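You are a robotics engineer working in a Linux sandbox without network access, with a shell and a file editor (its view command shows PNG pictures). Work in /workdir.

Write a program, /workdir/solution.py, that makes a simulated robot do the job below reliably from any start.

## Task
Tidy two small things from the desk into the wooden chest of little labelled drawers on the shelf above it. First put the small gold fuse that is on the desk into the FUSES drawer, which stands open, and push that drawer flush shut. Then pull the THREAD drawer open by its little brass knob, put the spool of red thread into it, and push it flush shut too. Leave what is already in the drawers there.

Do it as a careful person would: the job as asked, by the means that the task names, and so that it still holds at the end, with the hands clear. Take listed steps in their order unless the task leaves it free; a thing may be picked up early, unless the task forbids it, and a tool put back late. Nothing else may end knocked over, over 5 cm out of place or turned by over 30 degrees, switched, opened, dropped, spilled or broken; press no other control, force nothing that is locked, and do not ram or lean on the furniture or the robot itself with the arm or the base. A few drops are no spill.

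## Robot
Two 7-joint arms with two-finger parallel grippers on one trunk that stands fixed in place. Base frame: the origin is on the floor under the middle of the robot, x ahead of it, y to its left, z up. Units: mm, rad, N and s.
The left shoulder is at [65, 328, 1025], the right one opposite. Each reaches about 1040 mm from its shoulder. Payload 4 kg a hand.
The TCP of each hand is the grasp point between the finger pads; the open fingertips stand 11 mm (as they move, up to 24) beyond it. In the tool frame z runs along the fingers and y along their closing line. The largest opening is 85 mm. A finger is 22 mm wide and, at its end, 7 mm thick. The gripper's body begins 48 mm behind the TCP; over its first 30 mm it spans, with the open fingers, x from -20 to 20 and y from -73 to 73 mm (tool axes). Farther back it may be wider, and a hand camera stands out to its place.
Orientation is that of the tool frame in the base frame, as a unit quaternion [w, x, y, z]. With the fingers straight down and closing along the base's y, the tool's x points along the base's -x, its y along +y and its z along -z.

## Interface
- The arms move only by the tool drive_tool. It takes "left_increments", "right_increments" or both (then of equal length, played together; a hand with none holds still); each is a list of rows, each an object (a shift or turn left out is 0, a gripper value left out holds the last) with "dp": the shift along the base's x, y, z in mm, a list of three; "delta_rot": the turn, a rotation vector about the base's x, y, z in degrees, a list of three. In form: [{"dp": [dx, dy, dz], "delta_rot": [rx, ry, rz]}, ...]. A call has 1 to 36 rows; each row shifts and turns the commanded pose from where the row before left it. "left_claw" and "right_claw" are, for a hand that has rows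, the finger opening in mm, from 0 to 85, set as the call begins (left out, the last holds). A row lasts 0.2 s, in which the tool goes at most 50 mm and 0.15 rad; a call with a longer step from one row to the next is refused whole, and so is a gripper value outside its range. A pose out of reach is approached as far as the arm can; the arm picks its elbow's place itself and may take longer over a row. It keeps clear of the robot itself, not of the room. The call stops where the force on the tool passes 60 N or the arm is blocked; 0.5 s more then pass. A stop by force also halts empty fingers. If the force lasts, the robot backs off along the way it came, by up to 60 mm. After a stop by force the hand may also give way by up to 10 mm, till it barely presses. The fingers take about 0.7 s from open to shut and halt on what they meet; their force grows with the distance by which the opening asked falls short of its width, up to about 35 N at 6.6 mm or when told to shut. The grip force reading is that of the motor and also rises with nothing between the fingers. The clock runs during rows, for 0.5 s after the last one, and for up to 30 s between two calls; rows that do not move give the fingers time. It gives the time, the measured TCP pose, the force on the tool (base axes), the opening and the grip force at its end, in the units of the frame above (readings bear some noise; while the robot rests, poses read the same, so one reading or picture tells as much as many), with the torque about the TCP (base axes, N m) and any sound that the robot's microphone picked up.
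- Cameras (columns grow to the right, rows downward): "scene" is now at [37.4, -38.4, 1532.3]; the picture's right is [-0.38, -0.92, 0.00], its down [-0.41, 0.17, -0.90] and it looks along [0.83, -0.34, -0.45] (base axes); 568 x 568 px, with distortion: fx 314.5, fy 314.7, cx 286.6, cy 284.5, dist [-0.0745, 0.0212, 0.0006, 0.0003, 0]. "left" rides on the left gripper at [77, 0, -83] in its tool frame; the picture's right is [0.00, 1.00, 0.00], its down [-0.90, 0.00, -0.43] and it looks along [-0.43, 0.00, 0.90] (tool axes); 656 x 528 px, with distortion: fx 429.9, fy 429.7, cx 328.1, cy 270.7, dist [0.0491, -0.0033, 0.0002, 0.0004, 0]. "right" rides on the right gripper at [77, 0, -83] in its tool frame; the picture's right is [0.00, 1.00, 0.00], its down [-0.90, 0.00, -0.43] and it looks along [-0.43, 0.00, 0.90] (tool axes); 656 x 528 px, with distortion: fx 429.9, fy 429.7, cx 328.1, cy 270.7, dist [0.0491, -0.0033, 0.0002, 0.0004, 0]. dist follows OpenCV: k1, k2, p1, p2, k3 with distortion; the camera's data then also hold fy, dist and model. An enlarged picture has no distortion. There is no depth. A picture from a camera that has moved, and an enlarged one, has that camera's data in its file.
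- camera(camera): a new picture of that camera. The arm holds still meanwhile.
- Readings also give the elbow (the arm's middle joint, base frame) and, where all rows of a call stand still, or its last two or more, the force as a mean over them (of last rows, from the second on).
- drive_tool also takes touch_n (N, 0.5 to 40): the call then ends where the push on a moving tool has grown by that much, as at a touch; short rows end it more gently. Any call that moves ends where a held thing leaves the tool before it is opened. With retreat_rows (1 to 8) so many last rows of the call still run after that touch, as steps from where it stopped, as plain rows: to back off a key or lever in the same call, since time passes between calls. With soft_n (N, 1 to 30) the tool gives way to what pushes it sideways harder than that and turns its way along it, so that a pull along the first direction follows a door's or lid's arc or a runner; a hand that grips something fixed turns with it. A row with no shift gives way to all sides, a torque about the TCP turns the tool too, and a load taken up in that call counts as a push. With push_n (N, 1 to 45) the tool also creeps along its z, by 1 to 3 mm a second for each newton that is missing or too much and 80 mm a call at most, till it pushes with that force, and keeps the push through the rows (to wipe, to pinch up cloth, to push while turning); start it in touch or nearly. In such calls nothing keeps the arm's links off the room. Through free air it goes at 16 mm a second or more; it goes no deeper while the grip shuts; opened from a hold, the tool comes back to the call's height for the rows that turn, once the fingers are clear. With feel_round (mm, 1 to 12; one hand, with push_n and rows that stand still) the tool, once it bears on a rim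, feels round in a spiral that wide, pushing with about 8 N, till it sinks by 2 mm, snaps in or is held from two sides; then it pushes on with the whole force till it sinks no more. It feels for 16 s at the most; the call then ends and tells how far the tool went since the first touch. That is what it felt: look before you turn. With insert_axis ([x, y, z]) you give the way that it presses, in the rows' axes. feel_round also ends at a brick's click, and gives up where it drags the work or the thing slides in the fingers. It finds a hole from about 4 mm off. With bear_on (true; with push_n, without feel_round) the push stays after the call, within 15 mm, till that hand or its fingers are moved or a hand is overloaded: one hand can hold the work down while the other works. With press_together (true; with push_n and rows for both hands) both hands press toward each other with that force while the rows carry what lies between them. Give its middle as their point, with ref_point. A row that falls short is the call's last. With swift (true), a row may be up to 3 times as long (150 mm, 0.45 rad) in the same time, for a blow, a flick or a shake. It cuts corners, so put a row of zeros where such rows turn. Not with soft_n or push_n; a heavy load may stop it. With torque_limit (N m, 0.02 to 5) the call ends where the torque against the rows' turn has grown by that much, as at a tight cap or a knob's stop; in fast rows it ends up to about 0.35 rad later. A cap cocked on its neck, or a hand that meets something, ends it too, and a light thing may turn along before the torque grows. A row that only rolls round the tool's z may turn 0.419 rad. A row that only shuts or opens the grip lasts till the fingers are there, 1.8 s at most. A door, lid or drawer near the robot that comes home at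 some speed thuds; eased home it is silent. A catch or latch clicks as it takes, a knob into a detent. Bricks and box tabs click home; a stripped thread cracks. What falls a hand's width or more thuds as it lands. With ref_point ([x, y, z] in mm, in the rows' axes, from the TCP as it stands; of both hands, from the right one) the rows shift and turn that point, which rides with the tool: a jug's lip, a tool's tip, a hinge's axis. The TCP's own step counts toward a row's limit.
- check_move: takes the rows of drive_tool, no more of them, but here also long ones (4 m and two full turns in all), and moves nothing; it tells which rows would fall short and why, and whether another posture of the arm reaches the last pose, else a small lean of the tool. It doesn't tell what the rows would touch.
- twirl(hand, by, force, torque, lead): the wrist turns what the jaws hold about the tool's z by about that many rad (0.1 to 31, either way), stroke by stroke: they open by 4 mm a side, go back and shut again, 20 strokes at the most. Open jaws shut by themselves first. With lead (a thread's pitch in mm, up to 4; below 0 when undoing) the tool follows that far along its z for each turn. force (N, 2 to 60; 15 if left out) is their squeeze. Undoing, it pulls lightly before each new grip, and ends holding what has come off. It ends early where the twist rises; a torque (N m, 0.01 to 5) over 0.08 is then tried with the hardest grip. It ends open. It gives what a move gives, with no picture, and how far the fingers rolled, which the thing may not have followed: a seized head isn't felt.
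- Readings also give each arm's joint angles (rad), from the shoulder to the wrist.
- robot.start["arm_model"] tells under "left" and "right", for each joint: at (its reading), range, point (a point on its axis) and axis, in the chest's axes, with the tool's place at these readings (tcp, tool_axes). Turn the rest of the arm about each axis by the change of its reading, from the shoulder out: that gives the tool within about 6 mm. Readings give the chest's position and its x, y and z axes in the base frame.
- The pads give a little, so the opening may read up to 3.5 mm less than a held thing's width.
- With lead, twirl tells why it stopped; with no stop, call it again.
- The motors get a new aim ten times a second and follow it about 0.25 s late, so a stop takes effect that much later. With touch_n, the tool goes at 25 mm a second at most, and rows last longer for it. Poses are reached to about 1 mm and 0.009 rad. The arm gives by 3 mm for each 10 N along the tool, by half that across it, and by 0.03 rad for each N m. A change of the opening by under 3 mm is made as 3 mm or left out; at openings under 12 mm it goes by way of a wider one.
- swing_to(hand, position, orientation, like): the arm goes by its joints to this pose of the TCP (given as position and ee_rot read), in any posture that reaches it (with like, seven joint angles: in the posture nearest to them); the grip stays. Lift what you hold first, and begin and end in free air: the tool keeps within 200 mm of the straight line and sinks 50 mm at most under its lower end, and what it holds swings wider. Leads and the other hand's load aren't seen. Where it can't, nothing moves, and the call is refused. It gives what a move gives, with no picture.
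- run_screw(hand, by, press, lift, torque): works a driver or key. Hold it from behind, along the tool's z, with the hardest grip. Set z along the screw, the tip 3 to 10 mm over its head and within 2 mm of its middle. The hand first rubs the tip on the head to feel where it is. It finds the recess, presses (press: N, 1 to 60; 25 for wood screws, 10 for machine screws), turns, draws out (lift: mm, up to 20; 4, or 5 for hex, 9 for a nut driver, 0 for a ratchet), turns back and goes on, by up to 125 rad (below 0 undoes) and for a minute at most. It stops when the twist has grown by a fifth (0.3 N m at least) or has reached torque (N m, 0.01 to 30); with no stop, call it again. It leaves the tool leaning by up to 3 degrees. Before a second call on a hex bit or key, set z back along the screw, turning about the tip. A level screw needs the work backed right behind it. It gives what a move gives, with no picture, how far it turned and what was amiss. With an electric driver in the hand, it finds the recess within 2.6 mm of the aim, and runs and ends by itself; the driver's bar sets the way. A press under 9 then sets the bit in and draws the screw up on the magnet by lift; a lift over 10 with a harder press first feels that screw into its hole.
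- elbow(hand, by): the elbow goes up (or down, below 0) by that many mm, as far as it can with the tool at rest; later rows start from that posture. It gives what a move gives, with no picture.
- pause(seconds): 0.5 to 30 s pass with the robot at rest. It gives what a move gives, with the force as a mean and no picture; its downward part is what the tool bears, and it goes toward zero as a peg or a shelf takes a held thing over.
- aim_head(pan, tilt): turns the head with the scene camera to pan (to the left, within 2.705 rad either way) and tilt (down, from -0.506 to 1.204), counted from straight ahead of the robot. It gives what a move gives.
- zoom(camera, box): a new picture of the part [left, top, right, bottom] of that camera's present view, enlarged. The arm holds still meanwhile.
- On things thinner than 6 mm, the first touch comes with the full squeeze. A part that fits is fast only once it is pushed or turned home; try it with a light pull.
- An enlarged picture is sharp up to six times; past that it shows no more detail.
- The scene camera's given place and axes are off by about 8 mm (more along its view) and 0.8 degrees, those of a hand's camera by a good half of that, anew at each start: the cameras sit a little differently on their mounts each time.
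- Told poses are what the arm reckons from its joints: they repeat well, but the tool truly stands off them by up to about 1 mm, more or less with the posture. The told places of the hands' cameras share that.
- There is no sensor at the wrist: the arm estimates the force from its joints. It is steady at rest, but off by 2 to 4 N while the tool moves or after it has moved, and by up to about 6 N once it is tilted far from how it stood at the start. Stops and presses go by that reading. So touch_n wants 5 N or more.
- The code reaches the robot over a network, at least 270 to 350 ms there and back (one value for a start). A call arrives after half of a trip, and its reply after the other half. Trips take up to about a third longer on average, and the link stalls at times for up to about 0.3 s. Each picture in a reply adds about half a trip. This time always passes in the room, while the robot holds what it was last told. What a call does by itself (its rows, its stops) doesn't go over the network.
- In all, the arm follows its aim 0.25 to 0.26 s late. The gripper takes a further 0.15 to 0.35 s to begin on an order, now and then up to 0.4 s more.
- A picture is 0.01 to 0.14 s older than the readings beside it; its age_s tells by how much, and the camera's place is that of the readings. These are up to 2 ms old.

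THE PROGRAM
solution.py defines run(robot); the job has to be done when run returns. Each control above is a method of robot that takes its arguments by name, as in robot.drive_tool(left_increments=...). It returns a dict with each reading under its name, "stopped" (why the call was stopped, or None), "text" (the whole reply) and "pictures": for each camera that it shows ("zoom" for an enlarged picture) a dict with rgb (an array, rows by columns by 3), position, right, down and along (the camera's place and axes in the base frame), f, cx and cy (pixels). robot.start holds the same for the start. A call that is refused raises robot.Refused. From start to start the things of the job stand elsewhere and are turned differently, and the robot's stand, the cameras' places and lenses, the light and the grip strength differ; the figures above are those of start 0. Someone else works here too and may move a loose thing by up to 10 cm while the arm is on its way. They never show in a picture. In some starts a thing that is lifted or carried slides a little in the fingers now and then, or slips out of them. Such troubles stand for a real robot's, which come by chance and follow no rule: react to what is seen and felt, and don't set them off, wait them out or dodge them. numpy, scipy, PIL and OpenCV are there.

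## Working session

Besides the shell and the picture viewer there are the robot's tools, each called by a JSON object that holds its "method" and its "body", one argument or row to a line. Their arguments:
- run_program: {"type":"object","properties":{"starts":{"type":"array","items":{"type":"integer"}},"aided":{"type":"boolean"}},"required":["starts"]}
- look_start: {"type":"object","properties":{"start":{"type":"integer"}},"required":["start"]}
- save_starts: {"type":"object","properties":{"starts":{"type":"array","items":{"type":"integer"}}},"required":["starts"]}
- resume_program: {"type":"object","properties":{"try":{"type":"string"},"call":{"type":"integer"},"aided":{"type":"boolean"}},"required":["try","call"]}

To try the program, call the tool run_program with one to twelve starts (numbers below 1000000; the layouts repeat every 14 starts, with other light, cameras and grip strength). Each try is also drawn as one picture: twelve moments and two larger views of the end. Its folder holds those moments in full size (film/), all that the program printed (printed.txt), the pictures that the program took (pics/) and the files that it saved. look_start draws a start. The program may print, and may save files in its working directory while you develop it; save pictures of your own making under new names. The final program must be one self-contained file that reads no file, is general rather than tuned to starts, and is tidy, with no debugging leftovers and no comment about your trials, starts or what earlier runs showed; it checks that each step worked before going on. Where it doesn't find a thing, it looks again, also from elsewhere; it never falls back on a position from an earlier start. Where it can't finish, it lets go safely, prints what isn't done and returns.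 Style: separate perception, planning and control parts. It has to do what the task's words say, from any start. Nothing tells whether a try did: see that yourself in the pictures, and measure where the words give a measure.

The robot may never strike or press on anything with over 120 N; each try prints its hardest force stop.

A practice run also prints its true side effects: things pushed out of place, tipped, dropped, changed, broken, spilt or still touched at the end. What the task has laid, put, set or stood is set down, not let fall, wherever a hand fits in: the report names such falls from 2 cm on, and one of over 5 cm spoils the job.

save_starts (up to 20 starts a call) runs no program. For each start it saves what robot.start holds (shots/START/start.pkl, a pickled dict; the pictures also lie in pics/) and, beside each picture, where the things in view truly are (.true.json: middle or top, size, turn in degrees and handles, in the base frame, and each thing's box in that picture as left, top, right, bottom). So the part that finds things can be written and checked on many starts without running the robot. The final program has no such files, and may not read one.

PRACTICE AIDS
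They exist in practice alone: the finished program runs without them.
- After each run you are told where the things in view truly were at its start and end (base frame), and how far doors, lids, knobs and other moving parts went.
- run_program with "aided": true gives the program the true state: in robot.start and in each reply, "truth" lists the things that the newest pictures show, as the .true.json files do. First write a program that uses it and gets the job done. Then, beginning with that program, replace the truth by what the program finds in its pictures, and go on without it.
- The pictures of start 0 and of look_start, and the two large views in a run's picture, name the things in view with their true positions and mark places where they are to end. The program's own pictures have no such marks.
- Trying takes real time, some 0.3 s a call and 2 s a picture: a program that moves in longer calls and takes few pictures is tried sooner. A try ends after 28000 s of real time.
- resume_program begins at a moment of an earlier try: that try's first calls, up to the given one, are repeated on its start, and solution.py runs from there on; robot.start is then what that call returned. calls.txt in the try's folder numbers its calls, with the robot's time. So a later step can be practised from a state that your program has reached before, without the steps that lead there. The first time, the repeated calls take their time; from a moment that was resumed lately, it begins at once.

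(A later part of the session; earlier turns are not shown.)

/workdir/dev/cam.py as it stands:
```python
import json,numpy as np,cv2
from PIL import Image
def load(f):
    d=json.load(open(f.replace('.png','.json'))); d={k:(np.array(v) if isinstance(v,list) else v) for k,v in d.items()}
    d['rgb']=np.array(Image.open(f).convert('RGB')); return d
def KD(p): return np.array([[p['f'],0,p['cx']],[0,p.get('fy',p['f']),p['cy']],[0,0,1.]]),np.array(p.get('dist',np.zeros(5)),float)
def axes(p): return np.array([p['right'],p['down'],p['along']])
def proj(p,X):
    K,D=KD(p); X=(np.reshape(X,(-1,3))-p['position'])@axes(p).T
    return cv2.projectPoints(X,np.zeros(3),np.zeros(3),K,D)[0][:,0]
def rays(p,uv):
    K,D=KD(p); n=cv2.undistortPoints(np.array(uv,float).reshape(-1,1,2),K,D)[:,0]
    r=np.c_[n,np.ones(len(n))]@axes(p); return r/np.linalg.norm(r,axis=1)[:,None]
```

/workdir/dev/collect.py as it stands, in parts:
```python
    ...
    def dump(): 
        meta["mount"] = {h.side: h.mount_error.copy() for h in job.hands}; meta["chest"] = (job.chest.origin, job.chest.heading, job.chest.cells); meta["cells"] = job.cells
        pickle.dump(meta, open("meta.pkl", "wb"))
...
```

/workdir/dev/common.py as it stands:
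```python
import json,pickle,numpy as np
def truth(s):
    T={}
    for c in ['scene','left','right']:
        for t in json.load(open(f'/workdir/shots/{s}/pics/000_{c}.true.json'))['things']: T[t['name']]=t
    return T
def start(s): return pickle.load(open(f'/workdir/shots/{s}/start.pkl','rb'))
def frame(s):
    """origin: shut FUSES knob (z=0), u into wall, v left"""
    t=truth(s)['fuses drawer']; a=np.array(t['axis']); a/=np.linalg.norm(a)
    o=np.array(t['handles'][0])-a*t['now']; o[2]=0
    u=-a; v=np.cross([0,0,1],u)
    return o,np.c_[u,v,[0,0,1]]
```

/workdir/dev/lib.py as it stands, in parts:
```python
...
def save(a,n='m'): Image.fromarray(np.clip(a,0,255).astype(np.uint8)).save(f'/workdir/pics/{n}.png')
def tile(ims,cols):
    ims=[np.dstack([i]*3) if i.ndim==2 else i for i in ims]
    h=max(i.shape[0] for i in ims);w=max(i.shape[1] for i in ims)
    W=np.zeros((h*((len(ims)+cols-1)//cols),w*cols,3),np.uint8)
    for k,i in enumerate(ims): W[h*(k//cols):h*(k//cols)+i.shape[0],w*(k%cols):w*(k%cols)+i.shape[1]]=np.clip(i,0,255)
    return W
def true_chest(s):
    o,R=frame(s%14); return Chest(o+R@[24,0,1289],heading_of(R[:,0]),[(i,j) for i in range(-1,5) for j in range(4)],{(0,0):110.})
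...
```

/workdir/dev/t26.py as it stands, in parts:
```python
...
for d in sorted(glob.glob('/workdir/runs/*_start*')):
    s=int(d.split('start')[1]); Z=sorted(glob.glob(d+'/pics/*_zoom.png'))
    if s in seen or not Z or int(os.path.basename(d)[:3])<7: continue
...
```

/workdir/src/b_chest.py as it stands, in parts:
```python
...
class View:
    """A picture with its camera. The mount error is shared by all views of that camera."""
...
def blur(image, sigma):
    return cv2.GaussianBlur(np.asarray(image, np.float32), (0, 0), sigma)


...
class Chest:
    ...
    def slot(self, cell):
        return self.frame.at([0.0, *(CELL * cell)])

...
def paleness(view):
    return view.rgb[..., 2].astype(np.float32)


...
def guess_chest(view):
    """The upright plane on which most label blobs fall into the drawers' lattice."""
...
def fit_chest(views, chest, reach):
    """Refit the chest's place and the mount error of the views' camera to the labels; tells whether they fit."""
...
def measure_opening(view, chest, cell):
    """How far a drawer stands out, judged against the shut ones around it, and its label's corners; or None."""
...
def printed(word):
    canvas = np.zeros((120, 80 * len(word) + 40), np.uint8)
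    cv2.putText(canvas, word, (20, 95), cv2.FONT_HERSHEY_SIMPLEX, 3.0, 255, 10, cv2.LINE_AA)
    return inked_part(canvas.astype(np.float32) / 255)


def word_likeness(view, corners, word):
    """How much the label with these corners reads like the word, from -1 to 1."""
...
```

{"method": "run_program", "body": {
  "starts": [137,122,100,101,102,103,104,105,106,107,110,111]
}}

```text
start 137: the program ran to its end; ended at 83 s after 25 calls; force stops 0; side effects: none; picture: runs/032_start137/film.png
truly, at the start (base frame, mm): plug fuse middle [686.0, 132.0, 774.0], turned 57.0 degrees; fuses drawer middle [894.0, -156.0, 1261.0], slid to 110.0 (shut 0.0, open 115.0); thread drawer middle [1004.0, -261.0, 1261.0], slid to 0.0 (shut 0.0, open 115.0); thread spool middle [672.0, -106.0, 782.0], turned -4.0 degrees; reading glasses middle [580.0, -300.0, 769.0], turned -90.0 degrees; pill cup middle [600.0, 270.0, 780.0], turned -90.0 degrees; plant mister trigger middle [743.0, 464.0, 964.0], turned to -0.0 degrees (shut 0.0, open 24.0); brooch middle [580.0, -440.0, 766.0], turned -90.0 degrees; plant mister middle [712.0, 476.0, 908.0], turned 70.0 degrees
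truly, at the end (base frame, mm): plug fuse middle [686.0, 132.0, 774.0], turned 57.0 degrees; fuses drawer middle [894.0, -156.0, 1261.0], slid to 110.0 (shut 0.0, open 115.0); thread drawer middle [1004.0, -261.0, 1261.0], slid to 0.0 (shut 0.0, open 115.0); thread spool middle [672.0, -106.0, 782.0], turned -4.0 degrees; thread spool middle [965.0, -249.0, 1261.0], turned -90.0 degrees; tokens drawer middle [1004.0, -261.0, 1346.0], slid to 0.0 (shut 0.0, open 115.0); erasers drawer middle [1004.0, -261.0, 1431.0], slid to -0.0 (shut 0.0, open 115.0); beads drawer middle [1004.0, -156.0, 1346.0], slid to 0.0 (shut 0.0, open 115.0); magnets drawer middle [1004.0, -156.0, 1431.0], slid to 0.0 (shut 0.0, open 115.0); thread spool middle [1020.0, -273.0, 1261.0], turned -90.0 degrees; studs drawer middle [1004.0, -261.0, 1516.0], slid to 0.0 (shut 0.0, open 115.0); rings drawer middle [1004.0, -156.0, 1516.0], slid to 0.0 (shut 0.0, open 115.0); dice drawer middle [1004.0, -51.0, 1346.0], slid to 0.0 (shut 0.0, open 115.0); chalk drawer middle [1004.0, -51.0, 1431.0], slid to 0.0 (shut 0.0, open 115.0); keys drawer middle [1004.0, -51.0, 1261.0], slid to 0.0 (shut 0.0, open 115.0); spares drawer middle [1004.0, -51.0, 1516.0], slid to 0.0 (shut 0.0, open 115.0)
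truly, parts that move: fuses drawer slides from 0 (shut) to 115 (open) mm: 110 at the start, 110 to 110 on the way, 110 at the end; thread drawer slides from 0 (shut) to 115 (open) mm: 0 at the start, 0 to 0 on the way, 0 at the end; plant mister trigger turns from 0 (shut) to 24 (open) degrees: -0 at the start, -0 to -0 on the way, -0 at the end; magnets drawer slides from 0 (shut) to 115 (open) mm: 0 at the start, 0 to 0 on the way, 0 at the end; chalk drawer slides from 0 (shut) to 115 (open) mm: 0 at the start, 0 to 0 on the way, 0 at the end; beads drawer slides from 0 (shut) to 115 (open) mm: 0 at the start, 0 to 0 on the way, 0 at the end; dice drawer slides from 0 (shut) to 115 (open) mm: 0 at the start, 0 to 0 on the way, 0 at the end; rings drawer slides from 0 (shut) to 115 (open) mm: 0 at the start, 0 to 0 on the way, 0 at the end
ile "solution.py", line 1638, in put_hand_to_work
    raise Trouble(f"the {hand.side} hand's camera did not make out the chest")
<run_path>.Trouble: the right hand's camera did not make out the chest

start 122: the program ran to its end; ended at 95 s after 36 calls; force stops 0; side effects: none; picture: runs/032_start122/film.png
truly, at the start (base frame, mm): plug fuse middle [671.0, 37.0, 774.0], turned -146.0 degrees; fuses drawer middle [894.0, -56.0, 1261.0], slid to 110.0 (shut 0.0, open 115.0); thread drawer middle [1004.0, -161.0, 1261.0], slid to 0.0 (shut 0.0, open 115.0); thread spool middle [657.0, -95.0, 782.0], turned 131.0 degrees; pill cup middle [600.0, 370.0, 780.0], turned -90.0 degrees; brooch middle [580.0, -340.0, 766.0], turned -90.0 degrees; reading glasses middle [580.0, -200.0, 769.0], turned -90.0 degrees
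truly, at the end (base frame, mm): plug fuse middle [671.0, 37.0, 774.0], turned -146.0 degrees; fuses drawer middle [894.0, -56.0, 1261.0], slid to 110.0 (shut 0.0, open 115.0); thread drawer middle [1004.0, -161.0, 1261.0], slid to 0.0 (shut 0.0, open 115.0); thread spool middle [657.0, -95.0, 782.0], turned 131.0 degrees; rechargeable battery middle [580.0, -563.0, 766.0], turned -90.0 degrees; rechargeable battery middle [580.0, -608.0, 766.0], turned -90.0 degrees; plant mister middle [712.0, 576.0, 908.0], turned 70.0 degrees; plant mister trigger middle [743.0, 564.0, 964.0], turned to -0.0 degrees (shut 0.0, open 24.0); rechargeable battery middle [580.0, -653.0, 766.0], turned -90.0 degrees; pill cup middle [600.0, 370.0, 780.0], turned -90.0 degrees; brooch middle [580.0, -340.0, 766.0], turned -90.0 degrees
truly, parts that move: fuses drawer slides from 0 (shut) to 115 (open) mm: 110 at the start, 110 to 110 on the way, 110 at the end; thread drawer slides from 0 (shut) to 115 (open) mm: 0 at the start, 0 to 0 on the way, 0 at the end; plant mister trigger turns from 0 (shut) to 24 (open) degrees: -0 at the start, -0 to -0 on the way, -0 at the end; magnets drawer slides from 0 (shut) to 115 (open) mm: 0 at the start, 0 to 0 on the way, 0 at the end; chalk drawer slides from 0 (shut) to 115 (open) mm: 0 at the start, 0 to 0 on the way, 0 at the end; rings drawer slides from 0 (shut) to 115 (open) mm: 0 at the start, 0 to 0 on the way, 0 at the end; spares drawer slides from 0 (shut) to 115 (open) mm: 0 at the start, 0 to 0 on the way, 0 at the end; beads drawer slides from 0 (shut) to 115 (open) mm: 0 at the start, 0 to 0 on the way, 0 at the end

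start 100: the program ran to its end; ended at 87 s after 29 calls; force stops 0; side effects: none; picture: runs/032_start100/film.png
truly, at the start (base frame, mm): plug fuse middle [652.0, -239.0, 774.0], turned 13.0 degrees; fuses drawer middle [663.0, -672.0, 1261.0], slid to 110.0 (shut 0.0, open 115.0); thread spool middle [602.0, -600.0, 782.0], turned -162.0 degrees; right hearing aid middle [507.0, -406.0, 765.0], turned -135.0 degrees; left hearing aid middle [563.0, -350.0, 765.0], turned -135.0 degrees; reading glasses middle [339.0, -552.0, 769.0], turned -135.0 degrees
truly, at the end (base frame, mm): plug fuse middle [652.0, -239.0, 774.0], turned 13.0 degrees; fuses drawer middle [663.0, -672.0, 1261.0], slid to 110.0 (shut 0.0, open 115.0); thread drawer middle [667.0, -824.0, 1261.0], slid to 0.0 (shut 0.0, open 115.0); thread spool middle [602.0, -600.0, 782.0], turned -162.0 degrees; reading glasses middle [339.0, -552.0, 769.0], turned -135.0 degrees; ultrasonic cleaner lid middle [508.0, -762.0, 862.0], turned to -0.0 degrees (shut 0.0, open 105.0); ultrasonic cleaner clean key middle [412.0, -731.0, 793.0], slid to -0.0 (shut 0.0, open 4.0); brooch middle [240.0, -651.0, 766.0], turned -135.0 degrees; right hearing aid middle [507.0, -406.0, 765.0], turned -135.0 degrees; hearing aid dryer dry key middle [621.0, -529.0, 791.0], slid to -0.0 (shut 0.0, open 4.0); ultrasonic cleaner middle [490.0, -744.0, 807.0], turned -135.0 degrees; left hearing aid middle [563.0, -350.0, 765.0], turned -135.0 degrees; Monday evening lid middle [268.0, -794.0, 784.0], turned to -0.0 degrees (shut 0.0, open 125.0); hearing aid dryer lid middle [689.0, -562.0, 821.0], turned to -0.0 degrees (shut 0.0, open 105.0); Tuesday evening lid middle [250.0, -812.0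, 784.0], turned to -0.0 degrees (shut 0.0, open 125.0); hearing aid dryer middle [674.0, -546.0, 787.0], turned -135.0 degrees
truly, parts that move: fuses drawer slides from 0 (shut) to 115 (open) mm: 110 at the start, 110 to 110 on the way, 110 at the end; ultrasonic cleaner lid turns from 0 (shut) to 105 (open) degrees: -0 at the start, -0 to -0 on the way, -0 at the end; hearing aid dryer lid turns from 0 (shut) to 105 (open) degrees: -0 at the start, -0 to -0 on the way, -0 at the end; thread drawer slides from 0 (shut) to 115 (open) mm: 0 at the start, 0 to 0 on the way, 0 at the end; ultrasonic cleaner clean key slides from 0 (shut) to 4 (open) mm: -0 at the start, -0 to -0 on the way, -0 at the end; hearing aid dryer dry key slides from 0 (shut) to 4 (open) mm: -0 at the start, -0 to -0 on the way, -0 at the end; Monday evening lid turns from 0 (shut) to 125 (open) degrees: -0 at the start, -0 to -0 on the way, -0 at the end; Tuesday evening lid turns from 0 (shut) to 125 (open) degrees: -0 at the start, -0 to -0 on the way, -0 at the end

start 101: the program ran to its end; ended at 82 s after 28 calls; force stops 0; side effects: none; picture: runs/032_start101/film.png
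truly, at the start (base frame, mm): plug fuse middle [691.0, -507.0, 774.0], turned -16.0 degrees; fuses drawer middle [344.0, -894.0, 1261.0], slid to 110.0 (shut 0.0, open 115.0); thread drawer middle [239.0, -1004.0, 1261.0], slid to 0.0 (shut 0.0, open 115.0)
truly, at the end (base frame, mm): plug fuse middle [691.0, -507.0, 774.0], turned -16.0 degrees; fuses drawer middle [344.0, -894.0, 1261.0], slid to 110.0 (shut 0.0, open 115.0); thread drawer middle [239.0, -1004.0, 1261.0], slid to 0.0 (shut 0.0, open 115.0); thread spool middle [310.0, -755.0, 782.0], turned 140.0 degrees; right hearing aid middle [421.0, -596.0, 765.0], turned -180.0 degrees; left hearing aid middle [501.0, -596.0, 765.0], turned -180.0 degrees; reading glasses middle [200.0, -580.0, 769.0], turned 180.0 degrees; hearing aid dryer dry key middle [416.0, -763.0, 791.0], slid to -0.0 (shut 0.0, open 4.0); hearing aid dryer lid middle [440.0, -835.0, 821.0], turned to -0.0 degrees (shut 0.0, open 105.0); hearing aid dryer middle [440.0, -813.0, 787.0], turned 180.0 degrees; ultrasonic cleaner lid middle [170.0, -848.0, 862.0], turned to -0.0 degrees (shut 0.0, open 105.0); ultrasonic cleaner clean key middle [124.0, -758.0, 793.0], slid to -0.0 (shut 0.0, open 4.0)
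truly, parts that move: fuses drawer slides from 0 (shut) to 115 (open) mm: 110 at the start, 110 to 110 on the way, 110 at the end; thread drawer slides from 0 (shut) to 115 (open) mm: 0 at the start, 0 to 0 on the way, 0 at the end; ultrasonic cleaner lid turns from 0 (shut) to 105 (open) degrees: -0 at the start, -0 to -0 on the way, -0 at the end; hearing aid dryer dry key slides from 0 (shut) to 4 (open) mm: -0 at the start, -0 to -0 on the way, -0 at the end; hearing aid dryer lid turns from 0 (shut) to 105 (open) degrees: -0 at the start, -0 to -0 on the way, -0 at the end; ultrasonic cleaner clean key slides from 0 (shut) to 4 (open) mm: -0 at the start, -0 to -0 on the way, -0 at the end; magnets drawer slides from 0 (shut) to 115 (open) mm: 0 at the start, 0 to 0 on the way, 0 at the end; chalk drawer slides from 0 (shut) to 115 (open) mm: 0 at the start, 0 to 0 on the way, 0 at the end

start 102: the program ran to its end; ended at 87 s after 29 calls; force stops 0; side effects: none; picture: runs/032_start102/film.png
truly, at the start (base frame, mm): plug fuse middle [575.0, 494.0, 774.0], turned 111.0 degrees; fuses drawer middle [894.0, 244.0, 1261.0], slid to 110.0 (shut 0.0, open 115.0); thread drawer middle [1004.0, 139.0, 1261.0], slid to 0.0 (shut 0.0, open 115.0); thread spool middle [672.0, 289.0, 782.0], turned 169.0 degrees; rechargeable battery middle [580.0, -353.0, 766.0], turned -90.0 degrees; rechargeable battery middle [580.0, -308.0, 766.0], turned -90.0 degrees; rechargeable battery middle [580.0, -263.0, 766.0], turned -90.0 degrees; right hearing aid middle [596.0, 321.0, 765.0], turned -90.0 degrees; left hearing aid middle [596.0, 401.0, 765.0], turned -90.0 degrees; shopping list middle [580.0, -480.0, 761.0], its own corners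 [[506.0, -436.0, 760.0], [515.0, -536.0, 761.0], [654.0, -524.0, 760.0], [645.0, -424.0, 760.0]], 100% lying open
truly, at the end (base frame, mm): plug fuse middle [575.0, 494.0, 774.0], turned 111.0 degrees; fuses drawer inside top [896.0, 244.0, 1239.0], turned -90.0 degrees; fuses drawer middle [894.0, 244.0, 1261.0], slid to 110.0 (shut 0.0, open 115.0); thread drawer middle [1004.0, 139.0, 1261.0], slid to 0.0 (shut 0.0, open 115.0); thread spool middle [672.0, 289.0, 782.0], turned 169.0 degrees; paid stamp middle [560.0, -620.0, 794.0], turned -90.0 degrees; shopping list middle [580.0, -480.0, 761.0], its own corners [[506.0, -436.0, 760.0], [515.0, -536.0, 761.0], [654.0, -524.0, 760.0], [645.0, -424.0, 760.0]], 100% lying open; left hearing aid middle [596.0, 401.0, 765.0], turned -90.0 degrees; rechargeable battery middle [580.0, -353.0, 766.0], turned -90.0 degrees; pill cup middle [600.0, 670.0, 780.0], turned -90.0 degrees; rechargeable battery middle [580.0, -308.0, 766.0], turned -90.0 degrees; receipt pad middle [580.0, -730.0, 764.0], turned -90.0 degrees; right hearing aid middle [596.0, 321.0, 765.0], turned -90.0 degrees
truly, parts that move: fuses drawer slides from 0 (shut) to 115 (open) mm: 110 at the start, 110 to 110 on the way, 110 at the end; thread drawer slides from 0 (shut) to 115 (open) mm: 0 at the start, 0 to 0 on the way, 0 at the end; chalk drawer slides from 0 (shut) to 115 (open) mm: 0 at the start, 0 to 0 on the way, 0 at the end; magnets drawer slides from 0 (shut) to 115 (open) mm: 0 at the start, 0 to 0 on the way, 0 at the end; spares drawer slides from 0 (shut) to 115 (open) mm: 0 at the start, 0 to 0 on the way, 0 at the end; rings drawer slides from 0 (shut) to 115 (open) mm: 0 at the start, 0 to 0 on the way, 0 at the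 end; dice drawer slides from 0 (shut) to 115 (open) mm: 0 at the start, 0 to 0 on the way, 0 at the end; beads drawer slides from 0 (shut) to 115 (open) mm: 0 at the start, 0 to 0 on the way, 0 at the end

start 103: the program ran to its end; ended at 71 s after 25 calls; force stops 0; side effects: none; picture: runs/032_start103/film.png
truly, at the start (base frame, mm): plug fuse middle [692.0, -412.0, 774.0], turned -87.0 degrees; fuses drawer middle [805.0, -530.0, 1261.0], slid to 110.0 (shut 0.0, open 115.0); thread spool middle [618.0, -332.0, 782.0], turned 88.0 degrees; reading glasses middle [481.0, -410.0, 769.0], turned -135.0 degrees; brooch middle [382.0, -509.0, 766.0], turned -135.0 degrees
truly, at the end (base frame, mm): plug fuse middle [692.0, -412.0, 774.0], turned -87.0 degrees; fuses drawer middle [805.0, -530.0, 1261.0], slid to 110.0 (shut 0.0, open 115.0); thread drawer middle [808.0, -682.0, 1261.0], slid to 0.0 (shut 0.0, open 115.0); thread spool middle [618.0, -332.0, 782.0], turned 88.0 degrees; brooch middle [382.0, -509.0, 766.0], turned -135.0 degrees; Monday evening lid middle [409.0, -653.0, 784.0], turned to -0.0 degrees (shut 0.0, open 125.0); Tuesday evening lid middle [391.0, -671.0, 784.0], turned to -0.0 degrees (shut 0.0, open 125.0); Wednesday evening lid middle [373.0, -689.0, 784.0], turned to -0.0 degrees (shut 0.0, open 125.0); Thursday evening lid middle [354.0, -708.0, 784.0], turned to -0.0 degrees (shut 0.0, open 125.0); ultrasonic cleaner clean key middle [553.0, -590.0, 793.0], slid to -0.0 (shut 0.0, open 4.0); reading glasses middle [481.0, -410.0, 769.0], turned -135.0 degrees; Friday evening lid middle [336.0, -726.0, 784.0], turned to -0.0 degrees (shut 0.0, open 125.0); evening pill box middle [355.0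, -709.0, 771.0], turned -135.0 degrees; rechargeable battery middle [224.0, -667.0, 766.0], turned -135.0 degrees; Saturday evening lid middle [318.0, -745.0, 784.0], turned to -0.0 degrees (shut 0.0, open 125.0); ultrasonic cleaner lid middle [649.0, -621.0, 862.0], turned to -0.0 degrees (shut 0.0, open 105.0)
truly, parts that move: fuses drawer slides from 0 (shut) to 115 (open) mm: 110 at the start, 110 to 110 on the way, 110 at the end; Monday evening lid turns from 0 (shut) to 125 (open) degrees: -0 at the start, -0 to -0 on the way, -0 at the end; Tuesday evening lid turns from 0 (shut) to 125 (open) degrees: -0 at the start, -0 to -0 on the way, -0 at the end; Wednesday evening lid turns from 0 (shut) to 125 (open) degrees: -0 at the start, -0 to -0 on the way, -0 at the end; Thursday evening lid turns from 0 (shut) to 125 (open) degrees: -0 at the start, -0 to -0 on the way, -0 at the end; ultrasonic cleaner clean key slides from 0 (shut) to 4 (open) mm: -0 at the start, -0 to -0 on the way, -0 at the end; Friday evening lid turns from 0 (shut) to 125 (open) degrees: -0 at the start, -0 to -0 on the way, -0 at the end; Saturday evening lid turns from 0 (shut) to 125 (open) degrees: -0 at the start, -0 to -0 on the way, -0 at the end

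start 104: the program ran to its end; ended at 92 s after 34 calls; force stops 0; side effects: none; picture: runs/032_start104/film.png
truly, at the start (base frame, mm): plug fuse middle [769.0, -220.0, 774.0], turned -30.0 degrees; fuses drawer middle [734.0, -601.0, 1261.0], slid to 110.0 (shut 0.0, open 115.0); thread drawer middle [737.0, -753.0, 1261.0], slid to 0.0 (shut 0.0, open 115.0); thread spool middle [503.0, -459.0, 782.0], turned -33.0 degrees; reading glasses middle [410.0, -481.0, 769.0], turned -135.0 degrees; right hearing aid middle [577.0, -336.0, 765.0], turned -135.0 degrees; brooch middle [311.0, -580.0, 766.0], turned -135.0 degrees
truly, at the end (base frame, mm): plug fuse middle [769.0, -220.0, 774.0], turned -30.0 degrees; fuses drawer middle [734.0, -601.0, 1261.0], slid to 110.0 (shut 0.0, open 115.0); thread drawer middle [737.0, -753.0, 1261.0], slid to 0.0 (shut 0.0, open 115.0); thread spool middle [503.0, -459.0, 782.0], turned -33.0 degrees; reading glasses middle [410.0, -481.0, 769.0], turned -135.0 degrees; brooch middle [311.0, -580.0, 766.0], turned -135.0 degrees; ultrasonic cleaner clean key middle [483.0, -660.0, 793.0], slid to -0.0 (shut 0.0, open 4.0); ultrasonic cleaner lid middle [578.0, -691.0, 862.0], turned to -0.0 degrees (shut 0.0, open 105.0); Monday evening lid middle [339.0, -723.0, 784.0], turned to -0.0 degrees (shut 0.0, open 125.0); Tuesday evening lid middle [320.0, -742.0, 784.0], turned to -0.0 degrees (shut 0.0, open 125.0); Wednesday evening lid middle [302.0, -760.0, 784.0], turned to -0.0 degrees (shut 0.0, open 125.0); ultrasonic cleaner middle [560.0, -674.0, 807.0], turned -135.0 degrees; Thursday evening lid middle [284.0, -779.0, 784.0], turned to -0.0 degrees (shut 0.0, open 125.0); evening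 pill box middle [284.0, -779.0, 771.0], turned -135.0 degrees; Friday evening lid middle [265.0, -797.0, 784.0], turned to -0.0 degrees (shut 0.0, open 125.0); right hearing aid middle [577.0, -336.0, 765.0], turned -135.0 degrees
truly, parts that move: fuses drawer slides from 0 (shut) to 115 (open) mm: 110 at the start, 110 to 110 on the way, 110 at the end; thread drawer slides from 0 (shut) to 115 (open) mm: 0 at the start, 0 to 0 on the way, 0 at the end; ultrasonic cleaner clean key slides from 0 (shut) to 4 (open) mm: -0 at the start, -0 to -0 on the way, -0 at the end; ultrasonic cleaner lid turns from 0 (shut) to 105 (open) degrees: -0 at the start, -0 to -0 on the way, -0 at the end; Monday evening lid turns from 0 (shut) to 125 (open) degrees: -0 at the start, -0 to -0 on the way, -0 at the end; Tuesday evening lid turns from 0 (shut) to 125 (open) degrees: -0 at the start, -0 to -0 on the way, -0 at the end; Wednesday evening lid turns from 0 (shut) to 125 (open) degrees: -0 at the start, -0 to -0 on the way, -0 at the end; hearing aid dryer dry key slides from 0 (shut) to 4 (open) mm: -0 at the start, -0 to -0 on the way, -0 at the end

start 105: the program ran to its end; ended at 86 s after 29 calls; force stops 0; side effects: none; picture: runs/032_start105/film.png
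truly, at the start (base frame, mm): plug fuse middle [665.0, -146.0, 774.0], turned -124.0 degrees; fuses drawer middle [663.0, -601.0, 1261.0], slid to 110.0 (shut 0.0, open 115.0); thread drawer middle [667.0, -753.0, 1261.0], slid to 0.0 (shut 0.0, open 115.0); thread spool middle [602.0, -592.0, 782.0], turned 44.0 degrees; right hearing aid middle [507.0, -336.0, 765.0], turned -135.0 degrees; reading glasses middle [339.0, -481.0, 769.0], turned -135.0 degrees; left hearing aid middle [563.0, -279.0, 765.0], turned -135.0 degrees; hearing aid dryer dry key middle [621.0, -458.0, 791.0], slid to -0.0 (shut 0.0, open 4.0)
truly, at the end (base frame, mm): plug fuse middle [665.0, -146.0, 774.0], turned -124.0 degrees; fuses drawer middle [663.0, -601.0, 1261.0], slid to 110.0 (shut 0.0, open 115.0); thread drawer middle [667.0, -753.0, 1261.0], slid to 0.0 (shut 0.0, open 115.0); thread spool middle [602.0, -592.0, 782.0], turned 44.0 degrees; ultrasonic cleaner lid middle [508.0, -691.0, 862.0], turned to -0.0 degrees (shut 0.0, open 105.0); reading glasses middle [339.0, -481.0, 769.0], turned -135.0 degrees; ultrasonic cleaner clean key middle [412.0, -660.0, 793.0], slid to -0.0 (shut 0.0, open 4.0); brooch middle [240.0, -580.0, 766.0], turned -135.0 degrees; ultrasonic cleaner middle [490.0, -674.0, 807.0], turned -135.0 degrees; Monday evening lid middle [268.0, -723.0, 784.0], turned to -0.0 degrees (shut 0.0, open 125.0); Tuesday evening lid middle [250.0, -742.0, 784.0], turned to -0.0 degrees (shut 0.0, open 125.0); right hearing aid middle [507.0, -336.0, 765.0], turned -135.0 degrees; hearing aid dryer dry key middle [621.0, -458.0, 791.0], slid to -0.0 (shut 0.0, open 4.0); Wednesday evening lid middle [231.0, -760.0, 784.0], turned to -0.0 degrees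 (shut 0.0, open 125.0); Thursday evening lid middle [213.0, -779.0, 784.0], turned to -0.0 degrees (shut 0.0, open 125.0); hearing aid dryer lid middle [689.0, -491.0, 821.0], turned to -0.0 degrees (shut 0.0, open 105.0)
truly, parts that move: fuses drawer slides from 0 (shut) to 115 (open) mm: 110 at the start, 110 to 110 on the way, 110 at the end; thread drawer slides from 0 (shut) to 115 (open) mm: 0 at the start, 0 to 0 on the way, 0 at the end; hearing aid dryer dry key slides from 0 (shut) to 4 (open) mm: -0 at the start, -0 to -0 on the way, -0 at the end; ultrasonic cleaner lid turns from 0 (shut) to 105 (open) degrees: -0 at the start, -0 to -0 on the way, -0 at the end; ultrasonic cleaner clean key slides from 0 (shut) to 4 (open) mm: -0 at the start, -0 to -0 on the way, -0 at the end; hearing aid dryer lid turns from 0 (shut) to 105 (open) degrees: -0 at the start, -0 to -0 on the way, -0 at the end; Monday evening lid turns from 0 (shut) to 125 (open) degrees: -0 at the start, -0 to -0 on the way, -0 at the end; Tuesday evening lid turns from 0 (shut) to 125 (open) degrees: -0 at the start, -0 to -0 on the way, -0 at the end

start 106: the program ran to its end; ended at 77 s after 25 calls; force stops 0; side effects: none; picture: runs/032_start106/film.png
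truly, at the start (base frame, mm): plug fuse middle [872.0, 242.0, 774.0], turned 72.0 degrees; fuses drawer middle [894.0, 44.0, 1261.0], slid to 110.0 (shut 0.0, open 115.0); thread drawer middle [1004.0, -61.0, 1261.0], slid to 0.0 (shut 0.0, open 115.0); thread spool middle [558.0, 60.0, 782.0], turned -124.0 degrees; brooch middle [580.0, -240.0, 766.0], turned -90.0 degrees; rechargeable battery middle [580.0, -463.0, 766.0], turned -90.0 degrees; pill cup middle [600.0, 470.0, 780.0], turned -90.0 degrees
truly, at the end (base frame, mm): plug fuse middle [872.0, 242.0, 774.0], turned 72.0 degrees; fuses drawer inside top [896.0, 44.0, 1239.0], turned -90.0 degrees; fuses drawer middle [894.0, 44.0, 1261.0], slid to 110.0 (shut 0.0, open 115.0); thread drawer middle [1004.0, -61.0, 1261.0], slid to 0.0 (shut 0.0, open 115.0); thread spool middle [558.0, 60.0, 782.0], turned -124.0 degrees; rechargeable battery middle [580.0, -508.0, 766.0], turned -90.0 degrees; rechargeable battery middle [580.0, -553.0, 766.0], turned -90.0 degrees; rechargeable battery middle [580.0, -463.0, 766.0], turned -90.0 degrees; pill cup middle [600.0, 470.0, 780.0], turned -90.0 degrees; shopping list middle [580.0, -680.0, 761.0], its own corners [[506.0, -636.0, 760.0], [515.0, -736.0, 761.0], [654.0, -724.0, 760.0], [645.0, -624.0, 760.0]], 100% lying open; plant mister trigger middle [743.0, 664.0, 964.0], turned to -0.0 degrees (shut 0.0, open 24.0); plant mister middle [712.0, 676.0, 908.0], turned 70.0 degrees
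truly, parts that move: fuses drawer slides from 0 (shut) to 115 (open) mm: 110 at the start, 110 to 110 on the way, 110 at the end; thread drawer slides from 0 (shut) to 115 (open) mm: 0 at the start, 0 to 0 on the way, 0 at the end; plant mister trigger turns from 0 (shut) to 24 (open) degrees: -0 at the start, -0 to -0 on the way, -0 at the end; chalk drawer slides from 0 (shut) to 115 (open) mm: 0 at the start, 0 to 0 on the way, 0 at the end; spares drawer slides from 0 (shut) to 115 (open) mm: 0 at the start, 0 to 0 on the way, 0 at the end; magnets drawer slides from 0 (shut) to 115 (open) mm: 0 at the start, 0 to 0 on the way, 0 at the end; dice drawer slides from 0 (shut) to 115 (open) mm: 0 at the start, 0 to 0 on the way, 0 at the end; rings drawer slides from 0 (shut) to 115 (open) mm: 0 at the start, 0 to 0 on the way, 0 at the end

start 107: the program ran to its end; ended at 85 s after 31 calls; force stops 0; side effects: none; picture: runs/032_start107/film.png
truly, at the start (base frame, mm): plug fuse middle [641.0, 100.0, 774.0], turned -98.0 degrees; fuses drawer middle [894.0, 44.0, 1261.0], slid to 110.0 (shut 0.0, open 115.0); thread drawer middle [1004.0, -61.0, 1261.0], slid to 0.0 (shut 0.0, open 115.0); thread spool middle [611.0, 17.0, 782.0], turned 112.0 degrees; brooch middle [580.0, -240.0, 766.0], turned -90.0 degrees; rechargeable battery middle [580.0, -463.0, 766.0], turned -90.0 degrees; pill cup middle [600.0, 470.0, 780.0], turned -90.0 degrees
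truly, at the end (base frame, mm): plug fuse middle [641.0, 100.0, 774.0], turned -98.0 degrees; fuses drawer inside top [896.0, 44.0, 1239.0], turned -90.0 degrees; fuses drawer middle [894.0, 44.0, 1261.0], slid to 110.0 (shut 0.0, open 115.0); thread drawer middle [1004.0, -61.0, 1261.0], slid to 0.0 (shut 0.0, open 115.0); thread spool middle [611.0, 17.0, 782.0], turned 112.0 degrees; rechargeable battery middle [580.0, -508.0, 766.0], turned -90.0 degrees; rechargeable battery middle [580.0, -553.0, 766.0], turned -90.0 degrees; rechargeable battery middle [580.0, -463.0, 766.0], turned -90.0 degrees; pill cup middle [600.0, 470.0, 780.0], turned -90.0 degrees; shopping list middle [580.0, -680.0, 761.0], its own corners [[506.0, -636.0, 760.0], [515.0, -736.0, 761.0], [654.0, -724.0, 760.0], [645.0, -624.0, 760.0]], 100% lying open; plant mister trigger middle [743.0, 664.0, 964.0], turned to -0.0 degrees (shut 0.0, open 24.0); plant mister middle [712.0, 676.0, 908.0], turned 70.0 degrees
truly, parts that move: fuses drawer slides from 0 (shut) to 115 (open) mm: 110 at the start, 110 to 110 on the way, 110 at the end; thread drawer slides from 0 (shut) to 115 (open) mm: 0 at the start, 0 to 0 on the way, 0 at the end; plant mister trigger turns from 0 (shut) to 24 (open) degrees: -0 at the start, -0 to -0 on the way, -0 at the end; chalk drawer slides from 0 (shut) to 115 (open) mm: 0 at the start, 0 to 0 on the way, 0 at the end; spares drawer slides from 0 (shut) to 115 (open) mm: 0 at the start, 0 to 0 on the way, 0 at the end; magnets drawer slides from 0 (shut) to 115 (open) mm: 0 at the start, 0 to 0 on the way, 0 at the end; dice drawer slides from 0 (shut) to 115 (open) mm: 0 at the start, 0 to 0 on the way, 0 at the end; rings drawer slides from 0 (shut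) to 115 (open) mm: 0 at the start, 0 to 0 on the way, 0 at the end

start 110: the program ran to its end; ended at 87 s after 29 calls; force stops 0; side effects: none; picture: runs/032_start110/film.png
truly, at the start (base frame, mm): plug fuse middle [694.0, 429.0, 774.0], turned 100.0 degrees; fuses drawer middle [894.0, 244.0, 1261.0], slid to 110.0 (shut 0.0, open 115.0); thread drawer middle [1004.0, 139.0, 1261.0], slid to 0.0 (shut 0.0, open 115.0); thread spool middle [711.0, 282.0, 782.0], turned -93.0 degrees; rechargeable battery middle [580.0, -353.0, 766.0], turned -90.0 degrees; rechargeable battery middle [580.0, -308.0, 766.0], turned -90.0 degrees; rechargeable battery middle [580.0, -263.0, 766.0], turned -90.0 degrees; right hearing aid middle [596.0, 321.0, 765.0], turned -90.0 degrees; left hearing aid middle [596.0, 401.0, 765.0], turned -90.0 degrees; shopping list middle [580.0, -480.0, 761.0], its own corners [[506.0, -436.0, 760.0], [515.0, -536.0, 761.0], [654.0, -524.0, 760.0], [645.0, -424.0, 760.0]], 100% lying open
truly, at the end (base frame, mm): plug fuse middle [694.0, 429.0, 774.0], turned 100.0 degrees; fuses drawer inside top [896.0, 244.0, 1239.0], turned -90.0 degrees; fuses drawer middle [894.0, 244.0, 1261.0], slid to 110.0 (shut 0.0, open 115.0); thread drawer middle [1004.0, 139.0, 1261.0], slid to 0.0 (shut 0.0, open 115.0); thread spool middle [711.0, 282.0, 782.0], turned -93.0 degrees; paid stamp middle [560.0, -620.0, 794.0], turned -90.0 degrees; shopping list middle [580.0, -480.0, 761.0], its own corners [[506.0, -436.0, 760.0], [515.0, -536.0, 761.0], [654.0, -524.0, 760.0], [645.0, -424.0, 760.0]], 100% lying open; left hearing aid middle [596.0, 401.0, 765.0], turned -90.0 degrees; rechargeable battery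 middle [580.0, -353.0, 766.0], turned -90.0 degrees; pill cup middle [600.0, 670.0, 780.0], turned -90.0 degrees; rechargeable battery middle [580.0, -308.0, 766.0], turned -90.0 degrees; receipt pad middle [580.0, -730.0, 764.0], turned -90.0 degrees; right hearing aid middle [596.0, 321.0, 765.0], turned -90.0 degrees
truly, parts that move: fuses drawer slides from 0 (shut) to 115 (open) mm: 110 at the start, 110 to 110 on the way, 110 at the end; thread drawer slides from 0 (shut) to 115 (open) mm: 0 at the start, 0 to 0 on the way, 0 at the end; chalk drawer slides from 0 (shut) to 115 (open) mm: 0 at the start, 0 to 0 on the way, 0 at the end; magnets drawer slides from 0 (shut) to 115 (open) mm: 0 at the start, 0 to 0 on the way, 0 at the end; spares drawer slides from 0 (shut) to 115 (open) mm: 0 at the start, 0 to 0 on the way, 0 at the end; rings drawer slides from 0 (shut) to 115 (open) mm: 0 at the start, 0 to 0 on the way, 0 at the end; dice drawer slides from 0 (shut) to 115 (open) mm: 0 at the start, 0 to 0 on the way, 0 at the end; beads drawer slides from 0 (shut) to 115 (open) mm: 0 at the start, 0 to 0 on the way, 0 at the end

start 111: the program ran to its end; ended at 94 s after 30 calls; force stops 0; side effects: none; picture: runs/032_start111/film.png
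truly, at the start (base frame, mm): plug fuse middle [769.0, 462.0, 774.0], turned -61.0 degrees; fuses drawer middle [894.0, 244.0, 1261.0], slid to 110.0 (shut 0.0, open 115.0); thread drawer middle [1004.0, 139.0, 1261.0], slid to 0.0 (shut 0.0, open 115.0); thread spool middle [714.0, 315.0, 782.0], turned -5.0 degrees; rechargeable battery middle [580.0, -353.0, 766.0], turned -90.0 degrees; rechargeable battery middle [580.0, -308.0, 766.0], turned -90.0 degrees; rechargeable battery middle [580.0, -263.0, 766.0], turned -90.0 degrees; right hearing aid middle [596.0, 321.0, 765.0], turned -90.0 degrees; left hearing aid middle [596.0, 401.0, 765.0], turned -90.0 degrees; shopping list middle [580.0, -480.0, 761.0], its own corners [[506.0, -436.0, 760.0], [515.0, -536.0, 761.0], [654.0, -524.0, 760.0], [645.0, -424.0, 760.0]], 100% lying open
truly, at the end (base frame, mm): plug fuse middle [769.0, 462.0, 774.0], turned -61.0 degrees; fuses drawer inside top [896.0, 244.0, 1239.0], turned -90.0 degrees; fuses drawer middle [894.0, 244.0, 1261.0], slid to 110.0 (shut 0.0, open 115.0); thread drawer middle [1004.0, 139.0, 1261.0], slid to 0.0 (shut 0.0, open 115.0); thread spool middle [714.0, 315.0, 782.0], turned -5.0 degrees; paid stamp middle [560.0, -620.0, 794.0], turned -90.0 degrees; shopping list middle [580.0, -480.0, 761.0], its own corners [[506.0, -436.0, 760.0], [515.0, -536.0, 761.0], [654.0, -524.0, 760.0], [645.0, -424.0, 760.0]], 100% lying open; left hearing aid middle [596.0, 401.0, 765.0], turned -90.0 degrees; pill cup middle [600.0, 670.0, 780.0], turned -90.0 degrees; rechargeable battery middle [580.0, -353.0, 766.0], turned -90.0 degrees; rechargeable battery middle [580.0, -308.0, 766.0], turned -90.0 degrees; receipt pad middle [580.0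, -730.0, 764.0], turned -90.0 degrees; right hearing aid middle [596.0, 321.0, 765.0], turned -90.0 degrees
truly, parts that move: fuses drawer slides from 0 (shut) to 115 (open) mm: 110 at the start, 110 to 110 on the way, 110 at the end; thread drawer slides from 0 (shut) to 115 (open) mm: 0 at the start, 0 to 0 on the way, 0 at the end; chalk drawer slides from 0 (shut) to 115 (open) mm: 0 at the start, 0 to 0 on the way, 0 at the end; spares drawer slides from 0 (shut) to 115 (open) mm: 0 at the start, 0 to 0 on the way, 0 at the end; magnets drawer slides from 0 (shut) to 115 (open) mm: 0 at the start, 0 to 0 on the way, 0 at the end; rings drawer slides from 0 (shut) to 115 (open) mm: 0 at the start, 0 to 0 on the way, 0 at the end; dice drawer slides from 0 (shut) to 115 (open) mm: 0 at the start, 0 to 0 on the way, 0 at the end; thimbles drawer slides from 0 (shut) to 115 (open) mm: 0 at the start, 0 to 0 on the way, 0 at the end
```

```bash
cd /workdir/dev && cat > t28.py <<'EOF'
from lib import *
import os
D=[]
for d in sorted(glob.glob('/workdir/runs/03[2-9]_start*')):
    s=int(d.split('start')[1]); T=true_chest(s)
    for f in sorted(glob.glob(d+'/pics/*_zoom.png')):
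        v=View(load(f)); c=guess_chest(v)
        if c is None or not all(fit_chest([v],c,r) for r in (15.,6.)): print(s,'nofit'); continue
        c0=min(c.cells,key=lambda k:np.linalg.norm(c.slot(k).origin-T.origin))
        for cell in c.cells:
            m=measure_opening(v,c,cell)
            if m: D.append((s,f,tuple(np.subtract(cell,c0)),m[1]))
pickle.dump(D,open('words.pkl','wb'))
ims=[]
for s,f,cell,corners in D:
    if cell==(-1,0):
        v=View(load(f)); target = np.float32([[-5, -5], [245, -5], [245, 57], [-5, 57]])
        patch = cv2.warpPerspective(paleness(v), cv2.getPerspectiveTransform(np.float32(corners), target), (240, 52),flags=cv2.INTER_CUBIC)
        dark, pale = np.percentile(patch, [3, 90]); ink=np.clip((pale - patch) / max(pale - dark, 1.0), 0, 1)
        sc=word_likeness(v,corners,'THREAD'); print(s,f[-12:],round(sc,2))
        im=np.vstack([patch,(ink>0.5)*255.]).astype(np.uint8).copy(); cv2.putText(im,'%d %.2f'%(s,sc),(2,102),0,0.35,160)
        ims.append(im)
p=printed('THREAD'); ims.append(cv2.resize((p-p.min())/np.ptp(p)*255,(240,40)))
save(tile(ims,4))
EOF
python3 t28.py
```

```text
100 009_zoom.png 0.79
101 009_zoom.png 0.8
102 009_zoom.png 0.84
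103 009_zoom.png 0.74
104 009_zoom.png 0.77
105 009_zoom.png 0.69
106 009_zoom.png 0.78
107 009_zoom.png 0.63
107 014_zoom.png 0.65
110 009_zoom.png 0.85
111 009_zoom.png 0.79
122 009_zoom.png 0.66
122 014_zoom.png 0.56
122 019_zoom.png 0.71
137 009_zoom.png 0.69
```

View /workdir/pics/m.png

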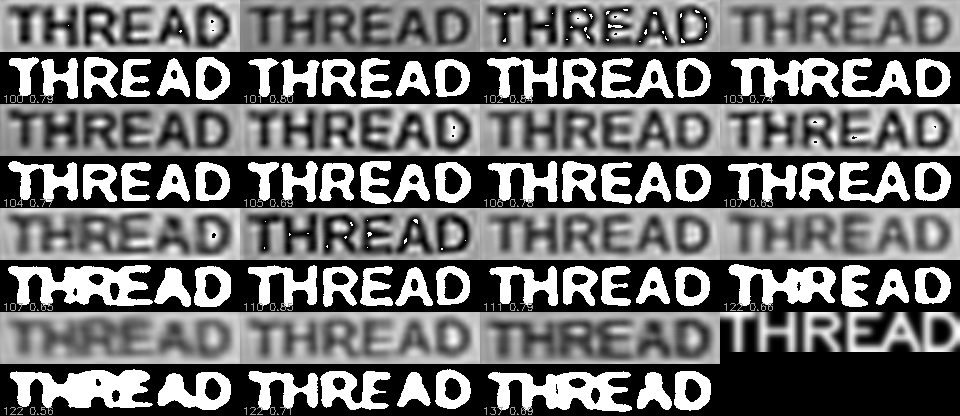

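```bash
cd /workdir/dev && cat > t29.py <<'EOF'
from lib import *
D=pickle.load(open('words.pkl','rb')); V={}
I=[]
for s,f,cell,corners in D:
    v=V.setdefault(f,View(load(f))); target = np.float32([[-5, -5], [245, -5], [245, 57], [-5, 57]])
    patch = cv2.warpPerspective(paleness(v), cv2.getPerspectiveTransform(np.float32(corners), target), (240, 52),flags=cv2.INTER_CUBIC)
    dark, pale = np.percentile(patch, [3, 90]); I.append(np.clip((pale - patch) / max(pale - dark, 1.0), 0, 1))
def part(ink,sig,pad=0):
    rows, columns = (np.flatnonzero((ink > 0.5).any(axis)) for axis in (1, 0))
    p=cv2.resize(ink[rows[0]:rows[-1] + 1, columns[0]:columns[-1] + 1], (96, 16),interpolation=cv2.INTER_AREA)
    return blur(p,sig)
def canv(word,th):
    canvas = np.zeros((120, 80 * len(word) + 40), np.uint8)
    cv2.putText(canvas, word, (20, 95), cv2.FONT_HERSHEY_SIMPLEX, 3.0, 255, th, cv2.LINE_AA); return canvas.astype(np.float32)/255
def score(ink,word,s1,s2,n,sx,sy,th):
    a=np.pad(part(ink,s1),((sy,sy),(sx,sx)),mode='edge'); t=part(canv(word,th),s2); w=96//n
    return np.mean([cv2.matchTemplate(a[:,k*w:k*w+w+2*sx],t[:,k*w:k*w+w],cv2.TM_CCOEFF_NORMED).max() for k in range(n)])
R=[]
for cfg in product((0.5,1.0),(1.0,1.4,1.8),(1,3,4),(0,2,3),(0,1),(10,14)):
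    out=[]
    for word,c in (('THREAD',(-1,0)),('FUSES',(0,0))):
        S=np.array([score(i,word,*cfg) for i in I]); ok=np.array([d[2]==c for d in D]); F=np.array([d[1] for d in D])
        mg=min(S[ok&(F==f)].max()-S[~ok&(F==f)].max() for f in set(F[ok]))
        out+=[S[ok].min(),S[~ok].max(),mg]
    R.append((min(out[0]-out[1],out[3]-out[4]),cfg,np.round(out,2)))
R.sort(key=lambda r:-r[0])
for r in R[:10]+[r for r in R if r[1]==(1.0,1.0,1,0,0,10)]: print(round(r[0],2),*r[1:])
print(sum(d[2]==(0,0) for d in D),sum(d[2]==(-1,0) for d in D))
EOF
python3 t29.py
```

```text
0.31 (1.0, 1.8, 4, 2, 1, 14) [0.82 0.51 0.32 0.81 0.46 0.37]
0.3 (0.5, 1.4, 4, 2, 1, 14) [0.79 0.49 0.32 0.78 0.46 0.34]
0.3 (1.0, 1.8, 4, 3, 1, 14) [0.82 0.52 0.31 0.81 0.49 0.33]
0.3 (0.5, 1.8, 4, 2, 1, 14) [0.79 0.49 0.31 0.74 0.42 0.32]
0.29 (0.5, 1.8, 4, 2, 1, 10) [0.78 0.48 0.32 0.73 0.42 0.34]
0.29 (1.0, 1.4, 4, 2, 1, 14) [0.8  0.51 0.33 0.84 0.48 0.38]
0.29 (0.5, 1.4, 4, 3, 1, 14) [0.79 0.5  0.31 0.78 0.48 0.32]
0.29 (1.0, 1.8, 4, 2, 1, 10) [0.79 0.5  0.32 0.8  0.46 0.37]
0.29 (0.5, 1.8, 4, 3, 1, 14) [0.79 0.5  0.3  0.74 0.44 0.3 ]
0.28 (1.0, 1.8, 3, 2, 1, 14) [0.81 0.53 0.29 0.8  0.45 0.36]
0.09 (1.0, 1.0, 1, 0, 0, 10) [0.56 0.47 0.18 0.75 0.37 0.48]
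15 15
```

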